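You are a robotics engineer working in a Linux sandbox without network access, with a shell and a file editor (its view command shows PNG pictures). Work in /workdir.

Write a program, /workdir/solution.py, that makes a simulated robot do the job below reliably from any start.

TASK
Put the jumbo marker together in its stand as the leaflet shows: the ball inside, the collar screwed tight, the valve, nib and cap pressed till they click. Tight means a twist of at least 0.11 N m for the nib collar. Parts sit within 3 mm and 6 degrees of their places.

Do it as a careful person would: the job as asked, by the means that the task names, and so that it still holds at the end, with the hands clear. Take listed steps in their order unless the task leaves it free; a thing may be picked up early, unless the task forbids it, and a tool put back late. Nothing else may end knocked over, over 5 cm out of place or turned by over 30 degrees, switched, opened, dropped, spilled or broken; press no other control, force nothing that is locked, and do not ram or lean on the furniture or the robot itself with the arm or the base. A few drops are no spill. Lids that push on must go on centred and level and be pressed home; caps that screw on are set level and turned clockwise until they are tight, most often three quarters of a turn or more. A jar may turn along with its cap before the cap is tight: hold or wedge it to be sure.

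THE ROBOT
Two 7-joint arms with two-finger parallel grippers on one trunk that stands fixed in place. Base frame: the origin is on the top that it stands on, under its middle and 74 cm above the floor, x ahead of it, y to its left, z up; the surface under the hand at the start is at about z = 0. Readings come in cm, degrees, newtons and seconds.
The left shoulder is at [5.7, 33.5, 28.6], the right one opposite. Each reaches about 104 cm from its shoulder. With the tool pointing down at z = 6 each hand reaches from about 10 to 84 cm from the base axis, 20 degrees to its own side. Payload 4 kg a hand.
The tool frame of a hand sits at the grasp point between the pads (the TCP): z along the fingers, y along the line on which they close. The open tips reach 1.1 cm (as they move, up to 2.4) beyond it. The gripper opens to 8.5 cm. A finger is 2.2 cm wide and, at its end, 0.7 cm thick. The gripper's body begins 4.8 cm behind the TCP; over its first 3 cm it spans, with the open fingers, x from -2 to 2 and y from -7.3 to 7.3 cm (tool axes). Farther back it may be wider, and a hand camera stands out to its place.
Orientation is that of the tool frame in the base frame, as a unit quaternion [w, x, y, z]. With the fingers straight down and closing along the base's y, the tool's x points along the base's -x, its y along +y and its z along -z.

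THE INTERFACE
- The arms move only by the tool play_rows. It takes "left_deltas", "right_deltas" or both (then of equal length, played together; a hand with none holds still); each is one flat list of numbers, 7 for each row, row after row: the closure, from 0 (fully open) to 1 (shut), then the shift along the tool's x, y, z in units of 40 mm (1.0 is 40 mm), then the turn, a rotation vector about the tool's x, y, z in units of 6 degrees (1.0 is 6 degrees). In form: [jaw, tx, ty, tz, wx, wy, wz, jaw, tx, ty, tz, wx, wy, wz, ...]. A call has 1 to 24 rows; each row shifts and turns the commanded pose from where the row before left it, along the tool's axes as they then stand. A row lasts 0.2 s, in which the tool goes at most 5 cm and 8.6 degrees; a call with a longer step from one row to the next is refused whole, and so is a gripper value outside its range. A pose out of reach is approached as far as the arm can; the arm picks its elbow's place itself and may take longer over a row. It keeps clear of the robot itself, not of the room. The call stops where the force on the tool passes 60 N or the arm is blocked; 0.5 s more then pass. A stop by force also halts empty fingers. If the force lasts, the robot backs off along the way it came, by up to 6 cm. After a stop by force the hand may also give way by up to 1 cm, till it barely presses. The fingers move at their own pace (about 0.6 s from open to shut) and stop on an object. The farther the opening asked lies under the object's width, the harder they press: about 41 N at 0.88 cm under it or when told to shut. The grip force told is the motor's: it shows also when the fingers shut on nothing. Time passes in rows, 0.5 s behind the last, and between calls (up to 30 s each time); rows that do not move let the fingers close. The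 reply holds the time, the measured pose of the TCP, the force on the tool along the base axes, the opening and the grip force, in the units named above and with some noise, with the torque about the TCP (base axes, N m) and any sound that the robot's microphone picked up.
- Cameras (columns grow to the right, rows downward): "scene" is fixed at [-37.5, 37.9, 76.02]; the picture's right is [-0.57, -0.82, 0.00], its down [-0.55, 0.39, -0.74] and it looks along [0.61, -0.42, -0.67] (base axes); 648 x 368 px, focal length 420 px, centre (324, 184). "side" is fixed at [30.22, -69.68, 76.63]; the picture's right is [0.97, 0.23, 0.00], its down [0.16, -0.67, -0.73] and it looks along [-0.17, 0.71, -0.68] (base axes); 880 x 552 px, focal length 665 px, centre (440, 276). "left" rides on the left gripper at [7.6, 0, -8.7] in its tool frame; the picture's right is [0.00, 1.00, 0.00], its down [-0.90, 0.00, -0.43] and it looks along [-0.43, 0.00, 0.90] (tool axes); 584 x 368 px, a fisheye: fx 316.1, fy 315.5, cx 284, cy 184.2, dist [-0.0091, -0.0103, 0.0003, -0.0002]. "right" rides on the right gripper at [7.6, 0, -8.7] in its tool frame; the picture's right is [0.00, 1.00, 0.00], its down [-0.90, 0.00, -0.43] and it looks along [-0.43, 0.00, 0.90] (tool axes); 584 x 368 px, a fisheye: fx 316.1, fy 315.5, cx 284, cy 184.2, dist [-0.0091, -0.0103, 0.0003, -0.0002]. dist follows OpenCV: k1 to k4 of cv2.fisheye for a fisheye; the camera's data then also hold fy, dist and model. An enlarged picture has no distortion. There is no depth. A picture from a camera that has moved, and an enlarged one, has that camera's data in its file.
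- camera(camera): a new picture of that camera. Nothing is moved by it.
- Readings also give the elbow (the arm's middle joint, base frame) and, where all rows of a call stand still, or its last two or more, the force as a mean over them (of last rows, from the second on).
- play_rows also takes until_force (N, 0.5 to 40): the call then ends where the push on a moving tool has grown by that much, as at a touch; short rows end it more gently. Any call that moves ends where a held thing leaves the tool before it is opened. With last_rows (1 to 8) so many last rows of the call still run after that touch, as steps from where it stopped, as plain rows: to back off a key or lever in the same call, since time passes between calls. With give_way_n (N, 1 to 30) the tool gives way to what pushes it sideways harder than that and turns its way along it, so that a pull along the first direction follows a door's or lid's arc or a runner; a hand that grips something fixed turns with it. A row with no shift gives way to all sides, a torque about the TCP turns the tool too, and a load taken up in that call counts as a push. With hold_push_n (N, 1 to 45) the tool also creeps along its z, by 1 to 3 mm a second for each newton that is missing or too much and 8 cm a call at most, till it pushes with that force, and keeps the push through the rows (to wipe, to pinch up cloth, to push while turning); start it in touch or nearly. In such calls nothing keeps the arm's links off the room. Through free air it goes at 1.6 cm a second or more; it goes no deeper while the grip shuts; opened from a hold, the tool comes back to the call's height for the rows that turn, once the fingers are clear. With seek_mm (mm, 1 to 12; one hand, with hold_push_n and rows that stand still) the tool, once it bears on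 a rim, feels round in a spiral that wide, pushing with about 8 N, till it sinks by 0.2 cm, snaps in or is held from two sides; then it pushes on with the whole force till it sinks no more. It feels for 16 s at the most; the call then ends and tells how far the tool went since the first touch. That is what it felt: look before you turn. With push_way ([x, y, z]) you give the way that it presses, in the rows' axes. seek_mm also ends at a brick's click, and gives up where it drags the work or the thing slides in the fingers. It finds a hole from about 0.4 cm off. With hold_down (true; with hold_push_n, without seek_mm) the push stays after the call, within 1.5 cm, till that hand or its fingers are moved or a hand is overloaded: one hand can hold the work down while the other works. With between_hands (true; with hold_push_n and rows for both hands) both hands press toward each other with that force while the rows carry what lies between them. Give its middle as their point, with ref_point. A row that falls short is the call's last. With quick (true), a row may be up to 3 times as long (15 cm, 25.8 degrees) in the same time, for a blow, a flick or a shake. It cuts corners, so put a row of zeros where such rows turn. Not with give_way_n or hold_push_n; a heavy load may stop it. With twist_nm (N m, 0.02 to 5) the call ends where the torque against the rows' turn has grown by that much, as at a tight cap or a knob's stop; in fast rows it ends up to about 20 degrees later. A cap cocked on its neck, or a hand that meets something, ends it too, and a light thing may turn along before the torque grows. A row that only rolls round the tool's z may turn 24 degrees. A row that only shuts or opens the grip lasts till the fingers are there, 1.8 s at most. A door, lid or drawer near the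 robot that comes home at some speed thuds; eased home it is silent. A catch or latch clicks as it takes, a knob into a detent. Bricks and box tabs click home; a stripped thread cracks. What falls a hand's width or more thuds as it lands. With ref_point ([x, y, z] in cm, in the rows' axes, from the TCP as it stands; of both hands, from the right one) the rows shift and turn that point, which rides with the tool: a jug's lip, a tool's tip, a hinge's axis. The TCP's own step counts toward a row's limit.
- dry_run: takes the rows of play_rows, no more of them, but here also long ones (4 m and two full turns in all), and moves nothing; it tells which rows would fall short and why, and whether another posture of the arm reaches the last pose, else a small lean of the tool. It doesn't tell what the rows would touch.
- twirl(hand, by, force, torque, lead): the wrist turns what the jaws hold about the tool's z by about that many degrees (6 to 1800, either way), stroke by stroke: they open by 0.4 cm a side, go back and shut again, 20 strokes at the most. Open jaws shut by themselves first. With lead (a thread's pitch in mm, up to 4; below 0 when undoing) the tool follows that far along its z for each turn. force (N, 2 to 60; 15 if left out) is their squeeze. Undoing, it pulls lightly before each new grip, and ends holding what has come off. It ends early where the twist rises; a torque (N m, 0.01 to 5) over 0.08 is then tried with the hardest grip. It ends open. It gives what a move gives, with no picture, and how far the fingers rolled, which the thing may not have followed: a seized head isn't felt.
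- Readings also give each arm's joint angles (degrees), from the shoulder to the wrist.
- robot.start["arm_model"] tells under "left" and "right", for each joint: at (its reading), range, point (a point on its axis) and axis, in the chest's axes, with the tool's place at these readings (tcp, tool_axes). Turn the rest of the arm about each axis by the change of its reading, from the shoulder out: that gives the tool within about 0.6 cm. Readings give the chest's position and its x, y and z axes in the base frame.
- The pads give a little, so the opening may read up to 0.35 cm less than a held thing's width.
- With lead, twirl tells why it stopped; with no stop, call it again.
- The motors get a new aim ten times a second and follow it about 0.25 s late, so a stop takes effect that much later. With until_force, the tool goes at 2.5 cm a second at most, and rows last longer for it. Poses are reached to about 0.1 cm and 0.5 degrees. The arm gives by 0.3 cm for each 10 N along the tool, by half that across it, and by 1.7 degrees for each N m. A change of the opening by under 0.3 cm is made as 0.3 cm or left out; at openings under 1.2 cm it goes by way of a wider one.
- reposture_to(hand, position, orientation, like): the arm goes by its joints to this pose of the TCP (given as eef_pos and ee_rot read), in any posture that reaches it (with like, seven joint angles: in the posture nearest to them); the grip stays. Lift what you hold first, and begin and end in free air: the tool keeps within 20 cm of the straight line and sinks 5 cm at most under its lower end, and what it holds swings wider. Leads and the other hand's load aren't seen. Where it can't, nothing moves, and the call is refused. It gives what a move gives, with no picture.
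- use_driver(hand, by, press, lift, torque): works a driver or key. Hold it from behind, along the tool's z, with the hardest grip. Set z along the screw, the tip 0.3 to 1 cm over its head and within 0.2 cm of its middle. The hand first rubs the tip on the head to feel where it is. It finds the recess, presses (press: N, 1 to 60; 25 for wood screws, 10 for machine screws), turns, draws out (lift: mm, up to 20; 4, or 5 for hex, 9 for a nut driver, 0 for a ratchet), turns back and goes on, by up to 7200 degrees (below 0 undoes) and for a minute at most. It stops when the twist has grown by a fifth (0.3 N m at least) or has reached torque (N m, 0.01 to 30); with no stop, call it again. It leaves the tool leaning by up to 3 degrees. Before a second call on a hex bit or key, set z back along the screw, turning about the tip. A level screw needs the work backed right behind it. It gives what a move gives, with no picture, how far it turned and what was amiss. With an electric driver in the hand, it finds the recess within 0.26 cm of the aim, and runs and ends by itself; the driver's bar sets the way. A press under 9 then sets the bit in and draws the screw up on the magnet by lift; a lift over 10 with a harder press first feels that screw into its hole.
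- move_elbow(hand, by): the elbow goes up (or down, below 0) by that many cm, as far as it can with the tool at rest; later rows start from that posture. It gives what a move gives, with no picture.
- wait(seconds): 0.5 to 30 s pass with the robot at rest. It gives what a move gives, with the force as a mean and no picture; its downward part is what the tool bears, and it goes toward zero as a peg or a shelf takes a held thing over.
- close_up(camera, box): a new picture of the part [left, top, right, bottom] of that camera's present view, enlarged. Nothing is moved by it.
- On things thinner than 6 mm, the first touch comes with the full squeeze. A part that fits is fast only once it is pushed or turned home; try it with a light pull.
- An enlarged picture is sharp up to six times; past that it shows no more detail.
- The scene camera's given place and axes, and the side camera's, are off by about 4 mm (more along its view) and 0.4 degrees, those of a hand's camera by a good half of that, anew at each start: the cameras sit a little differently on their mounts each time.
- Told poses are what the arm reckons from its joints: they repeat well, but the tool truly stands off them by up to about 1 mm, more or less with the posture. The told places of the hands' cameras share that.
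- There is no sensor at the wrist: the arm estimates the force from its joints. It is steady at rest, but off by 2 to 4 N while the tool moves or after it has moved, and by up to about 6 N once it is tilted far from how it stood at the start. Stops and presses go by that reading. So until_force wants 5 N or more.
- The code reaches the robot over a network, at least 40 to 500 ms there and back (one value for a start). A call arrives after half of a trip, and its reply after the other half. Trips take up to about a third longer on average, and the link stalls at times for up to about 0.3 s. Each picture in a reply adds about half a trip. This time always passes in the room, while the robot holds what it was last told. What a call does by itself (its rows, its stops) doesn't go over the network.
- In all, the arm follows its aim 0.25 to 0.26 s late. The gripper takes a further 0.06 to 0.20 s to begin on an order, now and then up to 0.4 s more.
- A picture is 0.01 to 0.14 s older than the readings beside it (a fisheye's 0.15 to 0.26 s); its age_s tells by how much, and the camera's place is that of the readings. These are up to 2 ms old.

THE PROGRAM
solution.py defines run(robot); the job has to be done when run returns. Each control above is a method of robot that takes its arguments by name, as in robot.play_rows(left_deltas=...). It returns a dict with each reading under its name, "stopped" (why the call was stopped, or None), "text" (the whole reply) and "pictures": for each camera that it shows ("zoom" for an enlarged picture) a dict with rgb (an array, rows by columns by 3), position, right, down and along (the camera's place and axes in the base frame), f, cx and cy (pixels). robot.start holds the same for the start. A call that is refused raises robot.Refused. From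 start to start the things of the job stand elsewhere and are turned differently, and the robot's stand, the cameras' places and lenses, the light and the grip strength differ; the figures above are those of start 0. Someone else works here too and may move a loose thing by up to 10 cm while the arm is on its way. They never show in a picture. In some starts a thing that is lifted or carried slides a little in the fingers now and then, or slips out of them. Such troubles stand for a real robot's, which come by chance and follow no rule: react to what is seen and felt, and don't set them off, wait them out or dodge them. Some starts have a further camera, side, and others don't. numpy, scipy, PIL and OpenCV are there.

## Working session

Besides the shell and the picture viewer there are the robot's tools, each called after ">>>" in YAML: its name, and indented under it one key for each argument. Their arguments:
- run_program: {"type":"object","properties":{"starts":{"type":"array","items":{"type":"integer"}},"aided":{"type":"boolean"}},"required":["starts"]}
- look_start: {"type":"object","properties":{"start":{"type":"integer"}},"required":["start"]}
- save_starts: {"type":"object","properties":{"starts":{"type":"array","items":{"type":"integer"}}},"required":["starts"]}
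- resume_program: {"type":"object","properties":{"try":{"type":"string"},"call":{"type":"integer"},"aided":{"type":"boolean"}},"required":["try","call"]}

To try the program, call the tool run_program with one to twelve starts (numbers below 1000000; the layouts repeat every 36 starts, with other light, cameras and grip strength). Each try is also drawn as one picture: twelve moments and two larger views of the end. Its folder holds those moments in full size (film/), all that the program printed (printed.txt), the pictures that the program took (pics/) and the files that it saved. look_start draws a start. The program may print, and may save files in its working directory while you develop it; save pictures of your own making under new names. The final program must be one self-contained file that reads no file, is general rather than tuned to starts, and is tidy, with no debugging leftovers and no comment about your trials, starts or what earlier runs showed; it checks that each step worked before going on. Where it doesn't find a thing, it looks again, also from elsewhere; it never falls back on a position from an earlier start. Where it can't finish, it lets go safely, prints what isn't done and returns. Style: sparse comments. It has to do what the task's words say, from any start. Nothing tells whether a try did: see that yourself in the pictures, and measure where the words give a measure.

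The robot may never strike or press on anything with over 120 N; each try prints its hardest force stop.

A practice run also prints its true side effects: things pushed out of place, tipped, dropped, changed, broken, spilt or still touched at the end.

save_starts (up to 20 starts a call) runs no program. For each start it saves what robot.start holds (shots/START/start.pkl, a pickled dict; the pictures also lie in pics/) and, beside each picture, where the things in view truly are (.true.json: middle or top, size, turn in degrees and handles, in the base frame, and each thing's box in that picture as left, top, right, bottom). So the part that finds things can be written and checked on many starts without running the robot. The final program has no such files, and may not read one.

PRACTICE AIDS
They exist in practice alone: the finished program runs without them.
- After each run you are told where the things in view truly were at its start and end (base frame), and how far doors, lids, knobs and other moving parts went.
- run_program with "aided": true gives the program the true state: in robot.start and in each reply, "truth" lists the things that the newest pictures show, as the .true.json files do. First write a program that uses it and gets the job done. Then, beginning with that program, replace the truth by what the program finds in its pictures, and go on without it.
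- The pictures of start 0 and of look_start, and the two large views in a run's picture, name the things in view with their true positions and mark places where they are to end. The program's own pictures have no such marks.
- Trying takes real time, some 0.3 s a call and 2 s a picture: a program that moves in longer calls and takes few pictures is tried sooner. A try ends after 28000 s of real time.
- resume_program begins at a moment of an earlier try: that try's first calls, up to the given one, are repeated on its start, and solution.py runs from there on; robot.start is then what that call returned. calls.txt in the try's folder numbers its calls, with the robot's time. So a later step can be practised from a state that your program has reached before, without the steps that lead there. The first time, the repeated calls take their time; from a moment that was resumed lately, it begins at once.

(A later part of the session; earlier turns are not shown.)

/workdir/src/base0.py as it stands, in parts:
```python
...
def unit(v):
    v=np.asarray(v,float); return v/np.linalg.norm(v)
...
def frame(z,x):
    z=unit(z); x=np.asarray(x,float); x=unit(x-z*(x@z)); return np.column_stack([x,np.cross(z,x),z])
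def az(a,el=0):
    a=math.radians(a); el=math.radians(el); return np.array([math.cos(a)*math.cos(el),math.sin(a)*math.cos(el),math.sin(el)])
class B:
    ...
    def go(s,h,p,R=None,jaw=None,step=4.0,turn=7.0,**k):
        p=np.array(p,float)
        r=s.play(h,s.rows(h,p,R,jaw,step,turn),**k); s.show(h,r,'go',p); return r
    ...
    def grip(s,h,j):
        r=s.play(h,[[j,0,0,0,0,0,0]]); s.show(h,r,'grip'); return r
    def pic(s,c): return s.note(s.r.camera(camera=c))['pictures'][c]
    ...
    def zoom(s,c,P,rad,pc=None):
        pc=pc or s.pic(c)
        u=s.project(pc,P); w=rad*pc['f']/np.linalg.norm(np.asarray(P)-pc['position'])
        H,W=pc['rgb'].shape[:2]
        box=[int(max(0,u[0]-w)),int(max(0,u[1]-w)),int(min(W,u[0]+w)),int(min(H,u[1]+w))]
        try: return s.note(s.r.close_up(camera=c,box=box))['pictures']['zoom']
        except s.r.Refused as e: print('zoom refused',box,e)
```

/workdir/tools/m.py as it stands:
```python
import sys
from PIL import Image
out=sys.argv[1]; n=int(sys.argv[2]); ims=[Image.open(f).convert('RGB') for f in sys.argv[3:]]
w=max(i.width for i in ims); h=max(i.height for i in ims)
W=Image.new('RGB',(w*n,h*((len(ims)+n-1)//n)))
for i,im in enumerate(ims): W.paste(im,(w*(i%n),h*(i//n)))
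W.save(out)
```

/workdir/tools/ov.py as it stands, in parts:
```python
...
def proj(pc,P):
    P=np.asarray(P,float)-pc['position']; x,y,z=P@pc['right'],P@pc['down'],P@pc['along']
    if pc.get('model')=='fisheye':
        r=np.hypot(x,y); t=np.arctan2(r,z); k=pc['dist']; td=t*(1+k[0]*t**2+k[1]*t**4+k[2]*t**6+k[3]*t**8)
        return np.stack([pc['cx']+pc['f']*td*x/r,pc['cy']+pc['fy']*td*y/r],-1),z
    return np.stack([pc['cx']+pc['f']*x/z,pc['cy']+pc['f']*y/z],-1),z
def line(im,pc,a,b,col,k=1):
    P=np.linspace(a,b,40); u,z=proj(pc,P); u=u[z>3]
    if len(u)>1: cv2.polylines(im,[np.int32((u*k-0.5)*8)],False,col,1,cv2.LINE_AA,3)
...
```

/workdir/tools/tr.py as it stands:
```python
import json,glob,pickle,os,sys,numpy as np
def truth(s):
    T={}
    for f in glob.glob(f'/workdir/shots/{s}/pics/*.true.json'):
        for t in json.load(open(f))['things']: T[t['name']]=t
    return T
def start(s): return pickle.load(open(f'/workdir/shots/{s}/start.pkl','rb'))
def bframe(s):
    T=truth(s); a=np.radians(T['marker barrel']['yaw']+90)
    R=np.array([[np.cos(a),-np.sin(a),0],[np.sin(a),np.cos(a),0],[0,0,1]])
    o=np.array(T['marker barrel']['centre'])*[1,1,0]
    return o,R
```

View /tmp/a.png

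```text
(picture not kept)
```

```bash
cd /workdir; cat >> tools/ov.py <<'E'
def ray(pc,u,v):
    d=pc['along']+pc['right']*(u-pc['cx'])/pc['f']+pc['down']*(v-pc['cy'])/pc['f']; return pc['position'],d/np.linalg.norm(d)
def tri(rays):
    A=sum(np.eye(3)-np.outer(d,d) for o,d in rays); b=sum((np.eye(3)-np.outer(d,d))@o for o,d in rays); p=np.linalg.solve(A,b)
    return p,[round(float(np.linalg.norm(np.cross(p-o,d))),2) for o,d in rays]
E
cat > /tmp/x.py <<'E'
import sys; sys.path.insert(0,'/workdir/tools')
from ov import *
np.set_printoptions(precision=1,suppress=True)
def R_(s,u,v,room=False):
    pc=start(s)['pictures']['side']; H,W=pc['rgb'].shape[:2]; o,d=ray(pc,u*W/880,v*H/552)
    if room:
        b,R=bframe(s); return R.T@(o-b),R.T@d
    return o,d
print('head',tri([R_(2,270,52),R_(8,1215-880,122),R_(7,232,615-552)]))
print('collar',tri([R_(2,267,137),R_(8,1203-880,205),R_(7,235,725-552)]))
print('polefoot',tri([R_(2,356,378),R_(8,1293-880,388),R_(7,314,972-552),R_(15,1238-880,755-552)]))
print('sill right end',tri([R_(8,1712-880,335,True),R_(2,722,222,True)]))
E
python3 /tmp/x.py
cat > src/e2.py <<'E'
def run(robot):
    b=B(robot)
    D=frame([0,0,-1],[-1,0,0])
    b.go('right',[30,-30,38],D)
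    b.go('left',[33,16,30],D)
    pc=b.pic('side'); c=pc['position']
    P=np.array([33,16,30.])
    d=c-P; a=math.degrees(math.atan2(d[1],d[0])); print('az',a,d)
    for k,ang in enumerate([a+90,a+180]):
        b.go('left',P,frame([0,0,-1],az(ang)))
        b.zoom('side',P+[0,0,14],24)
        for j in [0,0.7,1.0]:
            b.grip('left',j); b.zoom('side',P+[0,0,5],11)
            print('POSE',b.last['left_eef_pos'],b.last['left_ee_rot'])
            if k==0: b.pic('left')
        b.grip('left',0)
E
cat src/base0.py src/e2.py > solution.py; python3 -c "
import sys; sys.path.insert(0,'tools')
from tr import *
for s in range(38): print(s,start(s)['pictures']['side']['position'],start(s)['pictures']['side']['rgb'].shape,start(s)['pictures']['side']['f'],'|',start(s)['pictures']['scene']['position'],start(s)['pictures']['scene']['f'])"
```

```text
head (array([-12.6,  -0.4,  83.9]), [0.89, 0.56, 0.5])
collar (array([-15.7,   0.2,  72. ]), [0.4, 0.3, 0.12])
polefoot (array([-1.4,  0. , 10.1]), [0.45, 0.68, 0.33, 0.33])
sill right end (array([ 36.9, -50. ,  36.4]), [0.72, 0.72])
0 [ 30.22 -69.68  76.63] (552, 880, 3) 664.9 | [-37.5   37.9   76.02] 420.5
1 [ 42.38 -52.41  72.49] (552, 880, 3) 699.8 | [-16.64 -33.58  85.2 ] 388.4
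2 [-86.33 -64.77 124.25] (552, 880, 3) 758.3 | [-36.47 -36.35  75.96] 505.5
3 [-36.41  71.54  94.05] (552, 880, 3) 758.3 | [53.27 52.74 70.68] 413.6
4 [-25.13  49.27  78.1 ] (552, 880, 3) 758.3 | [ 38.59 -58.25  74.16] 431.7
5 [-21.95 -66.39  64.32] (552, 880, 3) 720.3 | [-16.55  35.95  83.29] 495.7
6 [36.19 61.75 72.16] (552, 880, 3) 664.7 | [-34.05 -23.84  75.64] 421.3
7 [-90.37 -26.37 119.48] (552, 880, 3) 758.3 | [-31.06 -24.3   73.62] 483.1
8 [-56.23 -65.52 143.12] (552, 880, 3) 758.3 | [-22.57 -31.02  85.67] 414.8
9 [-50.8  -55.37 148.17] (552, 880, 3) 758.3 | [-17.19 -27.26  87.3 ] 387.6
10 [-18.92  45.77  78.6 ] (552, 880, 3) 730.2 | [ 27.28 -60.83  78.59] 505.5
11 [ 54.54 -47.14  70.16] (552, 880, 3) 720.8 | [-14.19 -37.81  83.21] 438.1
12 [  45.39 -130.94   84.59] (552, 880, 3) 758.3 | [-41.19  -6.86  68.99] 505.5
13 [ 43.59 -51.67  68.59] (552, 880, 3) 679.1 | [-21.7  -23.94  88.58] 465.3
14 [-57.47 -53.46 148.09] (552, 880, 3) 758.3 | [-22.08 -21.76  90.06] 349.6
15 [ 91.98 -88.78  92.01] (552, 880, 3) 758.3 | [-32.75 -14.68  70.82] 505.5
16 [ 58.92 -27.76  92.27] (552, 880, 3) 758.3 | [-13.26 -40.9   92.27] 408.1
17 [-26.56 -53.54  61.34] (552, 880, 3) 721.6 | [69.53 34.27 73.97] 454.1
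18 [-10.26 -46.92  82.12] (552, 880, 3) 611.1 | [51.2  58.84 64.66] 412.5
19 [ 38.65 -42.41  85.02] (552, 880, 3) 758.3 | [-45.72 -57.76  96.52] 505.5
20 [59.14 93.73 84.89] (552, 880, 3) 758.3 | [-14.66 -34.69  87.83] 349.1
21 [41.88 63.06 68.92] (552, 880, 3) 664.1 | [-36.55 -45.84 118.24] 505.5
22 [-12.55 -40.47  85.47] (552, 880, 3) 698.2 | [56.21 31.22 85.45] 419.1
23 [ 47.36 -34.74  82.39] (552, 880, 3) 654.3 | [-20.18  46.45  82.39] 448.5
24 [-35.3  -62.25 106.02] (552, 880, 3) 758.3 | [-13.41  21.44 108.71] 481.3
25 [-121.59  -91.36  136.35] (552, 880, 3) 758.3 | [-19.5  -41.16  68.27] 428.3
26 [-17.97 -39.45  82.01] (552, 880, 3) 686.3 | [31.48 48.61 82.01] 434.7
27 [-57.85  48.71 143.08] (552, 880, 3) 758.3 | [-19.48  18.31  86.26] 395.8
28 [-74.22 -95.48 106.52] (552, 880, 3) 758.3 | [67.08 39.65 65.32] 420.6
29 [ 29.22 -92.86  85.65] (552, 880, 3) 758.3 | [-14.36 -30.15  90.5 ] 438.1
30 [36.52 58.21 83.5 ] (552, 880, 3) 758.3 | [-37.51 -52.96 110.8 ] 505.5
31 [51.94 30.66 87.85] (552, 880, 3) 665.8 | [-9.9  23.02 93.55] 419.4
32 [-17.75 -46.5   80.82] (552, 880, 3) 665.4 | [35.18 85.92 66.58] 498.8
33 [17.14 73.27 61.28] (552, 880, 3) 758.3 | [ 39.53 -68.12  61.28] 432.7
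34 [-59.73  93.05 136.73] (552, 880, 3) 758.3 | [ 34.91 -57.19  84.11] 494.9
35 [41.71 46.75 78.2 ] (552, 880, 3) 739.6 | [-38.96 -55.63 101.65] 505.5
36 [-22.45  50.46  84.97] (552, 880, 3) 686.6 | [ 45.74 -74.96  68.54] 458.4
37 [ -59.56 -105.77  110.02] (552, 880, 3) 758.3 | [32.1  83.84 69.74] 505.5
```

```bash
cd /workdir; cat > src/e2.py <<'E'
def run(robot):
    b=B(robot)
    pc=b.pic('side'); c=pc['position']
    P=np.array([29,-6,20.])
    v=unit(P+[0,6,8]-c)
    z=unit(np.array([0,0,-1])-v*(v@[0,0,-1]))
    for k,x in enumerate([np.cross(v,z)*np.sign(-np.cross(v,z)[0]),v]):
        b.go('right',P,frame(z,x))
        b.zoom('side',P-z*13,17)
        print('POSE',b.last['right_eef_pos'],b.last['right_ee_rot'])
        for j in ([0,1.0] if k==0 else [0,0.4,0.67,0.86,1.0]):
            b.grip('right',j); b.zoom('side',P-z*4,8)
            if k==0: b.pic('right')
        b.grip('right',0)
E
cat src/base0.py src/e2.py > solution.py
```

```text
(no output)
```

>>> run_program:
  starts: [13]

```text
start 13: the program ran to its end; ended at 17 s after 32 calls; force stops 0; side effects: none; picture: runs/006_start13/film.png
truly, at the start (base frame, cm): mixing ball middle [27.6, 25.1, 2.9], turned -88.0 degrees; pump valve middle [25.0, 34.7, 1.6], turned 105.0 degrees; nib collar middle [9.3, 25.6, 1.3], turned 145.0 degrees; felt nib middle [24.3, -0.1, 1.8], turned 160.0 degrees; jumbo cap middle [22.2, -12.9, 2.6], turned 138.0 degrees; jumbo marker leaflet middle [53.0, 5.0, 13.3], turned -92.0 degrees; marker barrel middle [21.0, 9.8, 7.4], turned -88.0 degrees; marker parts board middle [25.0, 10.0, 0.6], turned -88.0 degrees; marker stand middle [21.0, 9.8, 3.2], turned -88.0 degrees; parts block middle [22.4, 24.9, 1.8], turned -88.0 degrees
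truly, at the end (base frame, cm): mixing ball middle [27.6, 25.1, 2.9], turned -88.0 degrees; pump valve middle [25.0, 34.7, 1.6], turned 105.0 degrees; nib collar middle [9.3, 25.6, 1.3], turned 145.0 degrees; felt nib middle [24.3, -0.1, 1.8], turned 160.0 degrees; jumbo cap middle [22.2, -12.9, 2.6], turned 138.0 degrees; marker barrel middle [21.0, 9.8, 7.4], turned -88.0 degrees; marker stand middle [21.0, 9.8, 3.2], turned -88.0 degrees; marker parts board middle [25.0, 10.0, 0.6], turned -88.0 degrees; jumbo marker leaflet middle [53.0, 5.0, 13.3], turned -92.0 degrees; parts block middle [22.4, 24.9, 1.8], turned -88.0 degrees
4.0, 119.9]  
   >> ["right joints allow a turn about the tool's z of: [230.0, -90.0]"]
POSE [29.0, -6.0, 20.01] [0.047, -0.13, 0.939, -0.315]
grip right t 2.9 pos [28.99, -5.98, 19.97] err None F [0.2, 0.5, 1.5] M [0.22, -0.09, 0.01] gap 8.51 0.1 q [69.3, 33.7, 1.6, 93.4, 21.2, 84.1, 119.9]  
   >> ["right joints allow a turn about the tool's z of: [230.0, -90.0]"]
grip right t 4.8 pos [29.0, -5.98, 19.97] err None F [0.2, 0.6, 1.2] M [0.18, -0.1, 0.01] gap 0.0 31.4 q [69.3, 33.7, 1.6, 93.4, 21.2, 84.1, 119.9]  
   >> ["right joints allow a turn about the tool's z of: [230.0, -90.0]"]
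grip right t 6.5 pos [29.0, -5.98, 19.96] err None F [-0.2, 0.5, 1.4] M [0.22, -0.14, 0.04] gap 8.51 0.0 q [69.3, 33.7, 1.6, 93.4, 21.2, 84.1, 119.9]  
   >> ["right joints allow a turn about the tool's z of: [230.0, -90.0]"]
go right t 9.7 pos [28.95, -6.01, 19.98] err [-0.05 -0.01 -0.02] F [-3.0, 1.2, 0.1] M [-0.07, -0.23, -0.11] gap 8.51 0.0 q [83.3, 34.7, 23.7, 94.0, 12.3, 81.0, 40.8]  
   >> ["right joints allow a turn about the tool's z of: [140.0, -180.0]"]
POSE [28.95, -6.01, 19.98] [0.252, 0.571, 0.757, -0.193]
grip right t 10.6 pos [28.94, -5.99, 19.97] err None F [-3.1, 0.9, 0.3] M [-0.03, -0.24, -0.13] gap 8.51 0.0 q [83.3, 34.7, 23.7, 94.0, 12.2, 81.0, 40.7]  
   >> ["right joints allow a turn about the tool's z of: [140.0, -180.0]"]
grip right t 12.0 pos [28.97, -6.0, 19.96] err None F [-3.1, 1.1, 0.1] M [-0.05, -0.34, -0.19] gap 5.13 0.0 q [83.2, 34.7, 23.7, 94.0, 12.3, 80.9, 40.7]  
   >> ["right joints allow a turn about the tool's z of: [140.0, -180.0]"]
grip right t 13.4 pos [28.97, -6.0, 19.95] err None F [-3.1, 1.2, 0.2] M [-0.07, -0.34, -0.19] gap 2.85 0.1 q [83.2, 34.7, 23.7, 94.0, 12.3, 80.9, 40.7]  
   >> ["right joints allow a turn about the tool's z of: [140.0, -180.0]"]
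grip right t 14.6 pos [28.97, -6.0, 19.95] err None F [-2.9, 1.0, 0.2] M [-0.04, -0.32, -0.2] gap 1.25 0.1 q [83.2, 34.7, 23.7, 94.0, 12.3, 80.9, 40.7]  
   >> ["right joints allow a turn about the tool's z of: [140.0, -180.0]"]
grip right t 15.8 pos [28.97, -6.0, 19.95] err None F [-3.2, 1.2, 0.1] M [-0.07, -0.34, -0.19] gap 0.0 28.9 q [83.2, 34.7, 23.7, 94.0, 12.3, 80.9, 40.7]  
   >> ["right joints allow a turn about the tool's z of: [140.0, -180.0]"]
grip right t 17.4 pos [28.97, -5.99, 19.94] err None F [-2.9, 1.3, 0.1] M [-0.08, -0.31, -0.22] gap 8.51 0.0 q [83.2, 34.7, 23.7, 94.0, 12.2, 80.9, 40.7]  
   >> ["right joints allow a turn about the tool's z of: [140.0, -180.0]"]
```

```bash
cd /workdir; grep POSE runs/006_start13/printed.txt; ls runs/006_start13/pics/*zoom.png | tr '\n' ' '; cat > /tmp/x.py <<'E'
import sys; sys.path.insert(0,'/workdir/tools')
from ov import *
import glob,re
from scipy.spatial.transform import Rotation as Rot
def load(f):
    pc=json.load(open(f[:-4]+'.json')); 
    for k in('position','right','down','along'): pc[k]=np.array(pc[k])
    pc['rgb']=cv2.imread(f); return pc
poses=[eval(l[5:].replace('] [','],[')) for l in open('/workdir/runs/006_start13/printed.txt') if l.startswith('POSE')]
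fs=sorted(glob.glob('/workdir/runs/006_start13/pics/*zoom.png'))
def rect(f,k,zr,wr,sc):
    pc=load(f); p,q=poses[k]; R=Rot.from_quat(q[1:]+q[:1]).as_matrix(); p=np.array(p)
    zs=np.arange(zr[0],zr[1],1/sc); ws=np.arange(-wr,wr,1/sc)
    P=p+zs[:,None,None]*R[:,2]+ws[None,:,None]*R[:,k]
    u,_=proj(pc,P); im=cv2.remap(pc['rgb'],np.float32(u[...,0]-.5),np.float32(u[...,1]-.5),cv2.INTER_LINEAR)
    im=(255*(im/255.)**0.6).astype(np.uint8)
    st=2 if sc<30 else 1
    for z in range(zr[0],zr[1]+1,st):
        y=int((z-zr[0])*sc); ov=im.copy(); cv2.line(ov,(0,y),(im.shape[1],y),(0,0,255),1); im=cv2.addWeighted(ov,.35,im,.65,0); cv2.putText(im,str(z),(0,y-2),0,.4,(0,0,255))
    for w in range(-wr,wr+1,st):
        x=int((w+wr)*sc); ov=im.copy(); cv2.line(ov,(x,0),(x,im.shape[0]),(0,0,255),1); im=cv2.addWeighted(ov,.35,im,.65,0); cv2.putText(im,str(w),(x+2,12),0,.4,(0,0,255))
    return im
a=[rect(fs[0],0,(-28,4),12,20),rect(fs[3],1,(-28,4),12,20),rect(fs[2],0,(-12,4),6,40)]
b=[rect(fs[i],1,(-10,4),8,30) for i in(4,6,8)]
A=np.hstack(a);Bm=np.hstack(b)
cv2.imwrite('/tmp/a.png',np.vstack([A,Bm]))
E
python3 /tmp/x.py
```

```text
POSE [29.0, -6.0, 20.01] [0.047, -0.13, 0.939, -0.315]
POSE [28.95, -6.01, 19.98] [0.252, 0.571, 0.757, -0.193]
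runs/006_start13/pics/004_zoom.png runs/006_start13/pics/007_zoom.png runs/006_start13/pics/011_zoom.png runs/006_start13/pics/017_zoom.png runs/006_start13/pics/021_zoom.png runs/006_start13/pics/024_zoom.png runs/006_start13/pics/027_zoom.png runs/006_start13/pics/030_zoom.png runs/006_start13/pics/034_zoom.png 
```

View /tmp/a.png

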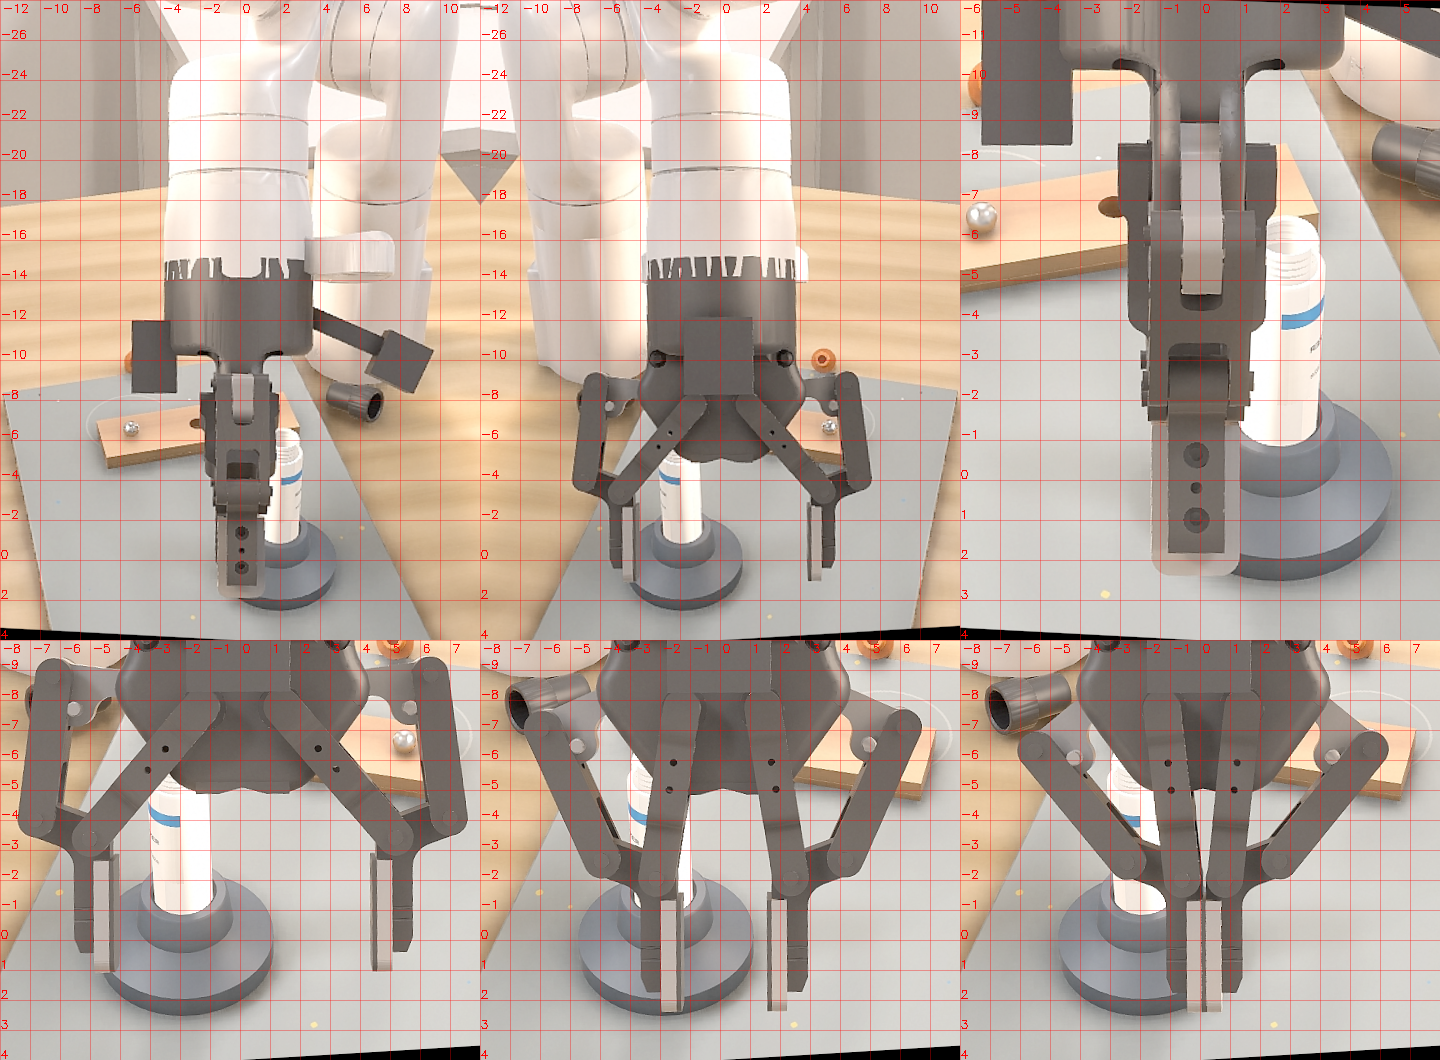

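```bash
cd /workdir
cat > src/kin.py <<'E'
"""Puts the jumbo marker together: ball, valve, collar, nib, cap. Lengths in cm."""
import math

import cv2
import numpy as np
from scipy.spatial.transform import Rotation

UP = np.array([0.0, 0.0, 1.0])
HANDS = ("left", "right")
OTHER = {"left": "right", "right": "left"}
FULL_GAP = 8.53
LENS = np.array([7.6, 0.0, -8.7])
LENS_WAY = np.array([-0.43, 0.0, 0.903])


class Trouble(Exception):
    pass


# ---------------------------------------------------------------- geometry

def unit(v):
    v = np.asarray(v, float)
    return v / np.linalg.norm(v, axis=-1, keepdims=True)


def heading(azimuth, elevation=0.0):
    a, e = math.radians(azimuth), math.radians(elevation)
    return np.array([math.cos(a) * math.cos(e), math.sin(a) * math.cos(e), math.sin(e)])


def azimuth_of(v):
    return math.degrees(math.atan2(v[1], v[0]))


def angle_between(a, b):
    return math.degrees(math.acos(np.clip(unit(a) @ unit(b), -1, 1)))


def spin(axis, degrees):
    return Rotation.from_rotvec(unit(axis) * math.radians(degrees)).as_matrix()


def swing(a, b):
    """The shortest rotation that takes direction a to direction b."""
    n = np.cross(a, b)
    return spin(n, angle_between(a, b)) if np.linalg.norm(n) > 1e-9 else np.eye(3)


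def frame(z, x=None):
    z = unit(z)
    x = np.eye(3)[np.argmin(abs(z))] if x is None else np.asarray(x, float)
    x = unit(x - z * (x @ z))
    return np.column_stack([x, np.cross(z, x), z])


def flat(v):
    return np.array([v[0], v[1], 0.0])


def turns(axis, angles):
    k = np.cross(np.eye(3), axis)
    return np.eye(3) + np.sin(angles)[:, None, None] * k + (1 - np.cos(angles))[:, None, None] * (k @ k)


def wrap(a):
    return (a + np.pi) % (2 * np.pi) - np.pi


# ---------------------------------------------------------------- the robot's shape

def tip_reach(gap):
    return float(np.interp(gap, [0, 3, 5, 7, 8.5], [2.4, 2.38, 2.15, 1.7, 1.1]))


def hand_spheres(gap):
    """Rows of x, y, z, radius in the tool frame; the first PAD_SPHERES are the pads."""
    g, tip = gap / 2, tip_reach(gap)
    knuckle = np.interp(gap, [0, 3, 8.5], [5.5, 5.9, 6.4]), np.interp(gap, [0, 3, 8.5], [-6.3, -7.1, -8.9])
    s = [(x, k * (g + 0.35), tip - 0.35, 0.36) for k in (-1, 1) for x in (-0.75, 0, 0.75)]
    s += [(x, k * (g + 0.68), tip - z, 0.7) for k in (-1, 1) for x in (-0.45, 0.45) for z in (1.25, 2.2, 3.1)]
    for k in (-1, 1):
        s += [(x, k * (g + y), tip - z, 0.95) for x in (-0.55, 0.55) for y, z in ((0.8, 4.4), (2.4, 5.0))]
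        s += [(0, k * (knuckle[0] * t + (g + 2.4) * (1 - t)), knuckle[1] * t + (tip - 5) * (1 - t), 1.45)
              for t in (0.35, 0.7, 1)]
        s += [(0, k * (g / 2 + 1.1), -5.6, 2.0), (0, k * 2.2, -7.8, 2.4), (-4.3, k * 0.6, -9.4, 1.7),
              (5.5, k * 2.7, -15.2, 2.3)]
    s += [(0, 0, z, 4.1) for z in (-12.5, -16, -19.5, -23)]
    s += [(-4.3, 0, -11.2, 2.0), (8.0, 0, -9.9, 2.1), (5.0, 0, -11.5, 1.2), (5.5, 0, -15.2, 2.3)]
    return np.array(s, float)


PAD_SPHERES = 18


class Arm:
    """Kinematics from the robot's arm model. Joint angles in radians, many postures at once."""

    def __init__(self, model, chest):
        self.limits = np.radians(model["range"])
        self.axes, self.points = unit(model["axis"]), np.array(model["point"]) + chest
        self.tcp, self.tool = np.array(model["tcp"]) + chest, np.array(model["tool_axes"]).T
        self.tool = Rotation.from_matrix(self.tool).as_matrix()
        p, r, points, axes = self.forward(-np.radians(model["at"])[None])
        self.tcp, self.tool, self.points, self.axes = p[0], r[0], points[0], axes[0]
        self.signs = np.sign([a[1] if i % 2 else a[2] for i, a in enumerate(self.axes)])
        self.foot = flat(self.points[0])
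        self.shoulder = self.foot + UP * self.points[1, 2]
        self.upper, self.fore, self.hand = np.diff([*self.points[[1, 3, 5], 2], self.tcp[2]])

    def forward(self, q):
        r, t = np.tile(np.eye(3), (len(q), 1, 1)), np.zeros((len(q), 3))
        points, axes = np.empty((len(q), 7, 3)), np.empty((len(q), 7, 3))
        for i in range(7):
            points[:, i], axes[:, i] = r @ self.points[i] + t, r @ self.axes[i]
            r = r @ turns(self.axes[i], q[:, i])
            t = points[:, i] - r @ self.points[i]
        return r @ self.tcp + t, r @ self.tool, points, axes

    def refine(self, q, p, r, steps=4):
        for step in range(steps + 1):
            at, rot, points, axes = self.forward(q)
            miss = np.hstack([p - at, 30 * Rotation.from_matrix(r @ rot.transpose(0, 2, 1)).as_rotvec()])
            if step == steps:
                return q, np.linalg.norm(miss, axis=1) < 0.1
            jac = np.concatenate([np.cross(axes, at[:, None] - points), 30 * axes], 2)
            q = q + (jac @ np.linalg.solve(jac.transpose(0, 2, 1) @ jac + 0.05 * np.eye(6), miss[..., None]))[..., 0]

    def postures(self, p, r):
        """Postures that reach a pose, all round the elbow's circle."""
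        line = p - r[:, 2] * self.hand - self.shoulder
        d = np.linalg.norm(line)
        bend = (d * d - self.upper ** 2 - self.fore ** 2) / (2 * self.upper * self.fore)
        if not math.cos(self.limits[3, 1]) < bend < 0.97:
            return np.empty((0, 7))
        along = (d * d + self.upper ** 2 - self.fore ** 2) / (2 * d)
        ring, swivel = frame(line, UP + [1e-3, 0, 0]), np.radians(np.arange(-84, 85, 12))[:, None]
        out = np.cos(swivel) * ring[:, 0] + np.sin(swivel) * ring[:, 1]
        upper = unit(along * ring[:, 2] + math.sqrt(self.upper ** 2 - along ** 2) * out)
        hinge = unit(np.cross(upper, line))
        first = np.stack([np.cross(hinge, upper), hinge, upper], 2)
        last = (first @ spin([0, 1, 0], math.degrees(math.acos(bend)))).transpose(0, 2, 1) @ r @ self.tool.T

        def both_ways(m):
            a = np.stack([np.arctan2(m[:, 1, 2], m[:, 0, 2]), np.arccos(np.clip(m[:, 2, 2], -1, 1)),
                          np.arctan2(m[:, 2, 1], -m[:, 2, 0])], 1)
            return a, a * [1, -1, 1] + [np.pi, 0, np.pi]

        elbow = np.full((len(swivel), 1), math.acos(bend))
        q = np.vstack([np.hstack([a, elbow, b]) for a in both_ways(first) for b in both_ways(last)])
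        q = wrap(q * self.signs)
        q = q[self.slack(q) > 0]
        if len(q):
            q, reached = self.refine(q, p, r, 3)
            q = q[reached]
        return q

    def slack(self, q):
        """Degrees left to the nearest joint limit."""
        return np.degrees(np.minimum(q - self.limits[:, 0], self.limits[:, 1] - q).min(1))

    def spheres(self, q, tool_spheres):
        p, r, points, _ = self.forward(q)
        joints = points[:, [1, 3, 5]]
        links = [(0, 0.25, 5.3), (0, 0.42, 5.0), (0, 0.6, 5.0), (0, 0.8, 5.6), (1, 0, 7.0), (1, 0.25, 5.5),
                 (1, 0.45, 4.5), (1, 0.65, 4.2), (1, 0.82, 4.8), (1, 1, 5.8)]
        arm = np.stack([joints[:, i] * (1 - t) + joints[:, i + 1] * t for i, t, _ in links], 1)
        hand = p[:, None] + tool_spheres[:, :3] @ r.transpose(0, 2, 1)
        return arm, np.array([link[2] for link in links]), hand


class Obstacles:
    """Boxes and capsules, each with the margin that it is to be given."""

    def __init__(self, *others):
        self.boxes = [b for o in others for b in o.boxes]
        self.capsules = [c for o in others for c in o.capsules]

    def box(self, centre, axes, half, margin=0.0):
        self.boxes.append((np.asarray(centre, float), axes, np.asarray(half, float), margin))

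    def capsule(self, a, b, radius):
        self.capsules.append((np.asarray(a, float), np.asarray(b, float) - a + 1e-6, radius))

    def distance(self, points):
        shape, points = points.shape[:-1], points.reshape(-1, 3)
        best = np.full(len(points), 1e3)
        for centre, axes, half, margin in self.boxes:
            d = abs((points - centre) @ axes) - half
            out = np.maximum(d, 0)
            inside = np.minimum(np.maximum(np.maximum(d[:, 0], d[:, 1]), d[:, 2]), 0)
            best = np.minimum(best, np.sqrt(np.einsum("ij,ij->i", out, out)) + inside - margin)
        for a, way, radius in self.capsules:
            d = points - a
            d = d - np.clip(d @ way / (way @ way), 0, 1)[:, None] * way
            best = np.minimum(best, np.sqrt(np.einsum("ij,ij->i", d, d)) - radius)
        return best.reshape(shape)

    def clearance(self, centres, radii):
        return (self.distance(centres) - radii).min(-1)


class Space:
    """Where one arm may go, with a given hand shape, among given obstacles."""

    def __init__(self, arm, obstacles, tool_spheres):
        self.arm, self.obstacles, self.tool_spheres = arm, obstacles, tool_spheres
        self.column = Obstacles()
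        self.column.capsule(arm.foot, arm.shoulder, 5.2)
        self.column.capsule(arm.shoulder, arm.shoulder, 7.4)

    def hand_clearance(self, p, r):
        hand = p[..., None, :] + self.tool_spheres[:, :3] @ np.swapaxes(r, -1, -2)
        return Obstacles(self.obstacles, self.column).clearance(hand, self.tool_spheres[:, 3])

    def arm_clearance(self, q):
        links, radii, hand = self.arm.spheres(q, self.tool_spheres)
        big = self.tool_spheres[:, 3] > 1.6
        own = np.linalg.norm(hand[:, big, None] - links[:, None, :4], axis=-1)
        own = (own - self.tool_spheres[big, 3, None] - radii[:4]).min((1, 2))
        return np.minimum.reduce([self.obstacles.clearance(links, radii) - 1.0, own,
                                  self.column.clearance(links[:, 5:], radii[5:])])

    def clearance(self, q):
        return np.minimum(self.arm_clearance(q), self.hand_clearance(*self.arm.forward(q)[:2]))

    def postures(self, p, r, slack=4.0):
        """The clear postures for a pose, and how awkward each is."""
        q = self.arm.postures(p, r)
        if not len(q):
            return q, np.empty(0)
        room, spare = self.arm_clearance(q), self.arm.slack(q)
        cost = np.maximum(0, 6 - room) * 0.5 + np.maximum(0, 20 - spare) * 0.1 + abs(q[:, 0]) * 0.4
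        cost += np.maximum(0, 0.3 - abs(q[:, 5])) * 6 + (q[:, 5] < 0) * 1.0 + abs(q[:, 2]) * 0.3
        good = (room > 0.3) & (spare > slack)
        return q[good], cost[good]

    def route(self, start, goal, rng, tries=400):
        """Postures to pass through so that straight moves of the joints stay clear; None if there are none."""
        ends = self.clearance(np.array([start, goal])) - 0.15
        lever = np.array([1, 1, 0.8, 0.9, 0.5, 0.5, 0.2])

        def free(a, b):
            q = np.linspace(a, b, int(abs((b - a) * lever).sum() / 0.035) + 2)
            need = np.minimum.reduce([np.full(len(q), 2.0)] + [
                end + 3.0 * np.linalg.norm((q - at) * lever, axis=1) for end, at in zip(ends, (start, goal))])
            for some in (slice(None, None, 7), slice(None)):
                if (self.clearance(q[some]) < need[some]).any():
                    return False
            return True

        if free(start, goal):
            return [goal]
        low = np.maximum(np.minimum(start, goal) - 0.9, self.arm.limits[:, 0] + 0.1)
        high = np.minimum(np.maximum(start, goal) + 0.9, self.arm.limits[:, 1] - 0.1)
        trees = [[start]], [[goal]]

        def nearest(tree, q):
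            return min(tree, key=lambda branch: np.linalg.norm((branch[-1] - q) * lever))

        for k in range(tries):
            mine, theirs = trees[k % 2], trees[1 - k % 2]
            q = rng.uniform(low, high)
            branch = nearest(mine, q)
            q = branch[-1] + (q - branch[-1]) * min(1, rng.uniform(0.2, 0.9) / np.linalg.norm((q - branch[-1]) * lever))
            if not free(branch[-1], q):
                continue
            mine.append(branch + [q])
            rest = nearest(theirs, q)
            if free(q, rest[-1]):
                path = (mine[-1] + rest[::-1])[::1 - 2 * (k % 2)]
                short, i = [], 0
                while i < len(path) - 1:
                    i = next(j for j in range(len(path) - 1, i, -1) if j == i + 1 or free(path[i], path[j]))
                    short.append(path[i])
                return short
        return None
E
cat > /tmp/x.py <<'E'
import sys,time; sys.path.insert(0,'/workdir/tools'); sys.path.insert(0,'/workdir/src')
from tr import *
from kin import *
np.set_printoptions(precision=2,suppress=True,linewidth=150)
d=start(2)
for h in HANDS:
    A=Arm(d['arm_model'][h],np.array(d['chest position']))
    print(A.points,A.axes,A.tcp,A.tool,A.signs,A.upper,A.fore,A.hand)
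for q,p in [([-37.0,19.5,-97.3,107.7,20.1,75.8,114.1],[27.95,-14,29.97]),([4.6,20.0,-68.1,134.4,28.4,41.8,86.5],[17.87,-11.99,14.05]),([-50.6,68.1,-80.1,129.8,-11.3,47.9,114.6],[19.99,-10.51,26.6])]:
    print(A.forward(np.radians([q]))[0]-p)
t=time.time(); Q=A.postures(np.array([18,-12,14.]),frame([0,0,-1],[-1,0,0])); print(time.time()-t,len(Q)); print(np.degrees(Q)[:16])
E
python3 /tmp/x.py
```

```text
[[  6.    33.01  15.75]
 [  6.    33.55  28.58]
 [  6.    34.19  49.62]
 [  6.    33.55  70.66]
 [  6.    32.91  91.5 ]
 [  6.    32.9  102.09]
 [  5.99  32.88 118.83]] [[ 0.  0. -1.]
 [ 0.  1.  0.]
 [-0.  0.  1.]
 [ 0.  1. -0.]
 [ 0. -0.  1.]
 [ 0.  1.  0.]
 [-0.  0.  1.]] [  5.99  32.88 133.04] [[-1. -0. -0.]
 [ 0. -1.  0.]
 [-0.  0.  1.]] [-1.  1.  1.  1.  1.  1.  1.] 42.084420288210396 31.428871273567395 30.950016471354388
[[  6.   -32.99  15.75]
 [  6.   -33.53  28.58]
 [  6.   -34.16  49.62]
 [  5.99 -33.52  70.66]
 [  5.99 -32.89  91.51]
 [  5.99 -32.87 102.1 ]
 [  6.   -32.85 118.84]] [[ 0.  0.  1.]
 [-0.  1.  0.]
 [-0. -0. -1.]
 [-0.  1.  0.]
 [ 0.  0. -1.]
 [-0.  1.  0.]
 [ 0. -0. -1.]] [  6.   -32.85 133.05] [[-1.  0. -0.]
 [-0. -1.  0.]
 [-0.  0.  1.]] [ 1.  1. -1.  1. -1.  1. -1.] 42.07873242255725 31.442351460147492 30.950012322422012
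[[-0.01 -0.03  0.01]]
[[ 0.    0.02 -0.01]]
[[ 0.03  0.03 -0.03]]
0.0031197071075439453 43
[[ 118.49   62.44  117.47  137.66  -52.03   86.19 -155.28]
 [ 122.14   54.03  111.52  137.72  -50.77   76.42 -162.22]
 [ 125.1    45.28  105.51  137.76  -48.13   66.85 -169.9 ]
 [ 127.64   26.98   91.2   137.78  -36.82   49.19  169.78]
 [ 124.25   17.74   79.58  137.73  -26.55   42.12  155.16]
 [ 108.79   10.09   56.26  137.44  -13.78   37.73  138.03]
 [  59.68    7.62   -0.27  136.07    0.06   36.32  120.  ]
 [  13.63   14.06  -53.72  134.8    18.45   38.24   98.79]
 [   2.09   22.4   -72.32  134.58   32.17   43.01   82.23]
 [  -1.02   30.87  -82.65  134.52   41.97   49.57   69.31]
 [  -1.05   39.59  -90.48  134.52   49.04   57.56   58.71]
 [   0.59   48.38  -97.29  134.54   53.94   66.53   49.83]
 [   3.36   57.06 -103.7   134.59   57.13   76.11   42.1 ]
 [   7.02   65.48 -110.09  134.65   58.93   86.03   35.03]
 [ 118.49   62.49  117.4   137.57  127.89  -86.24   24.63]
 [ 122.14   54.08  111.45  137.63  129.16  -76.47   17.69]]
```

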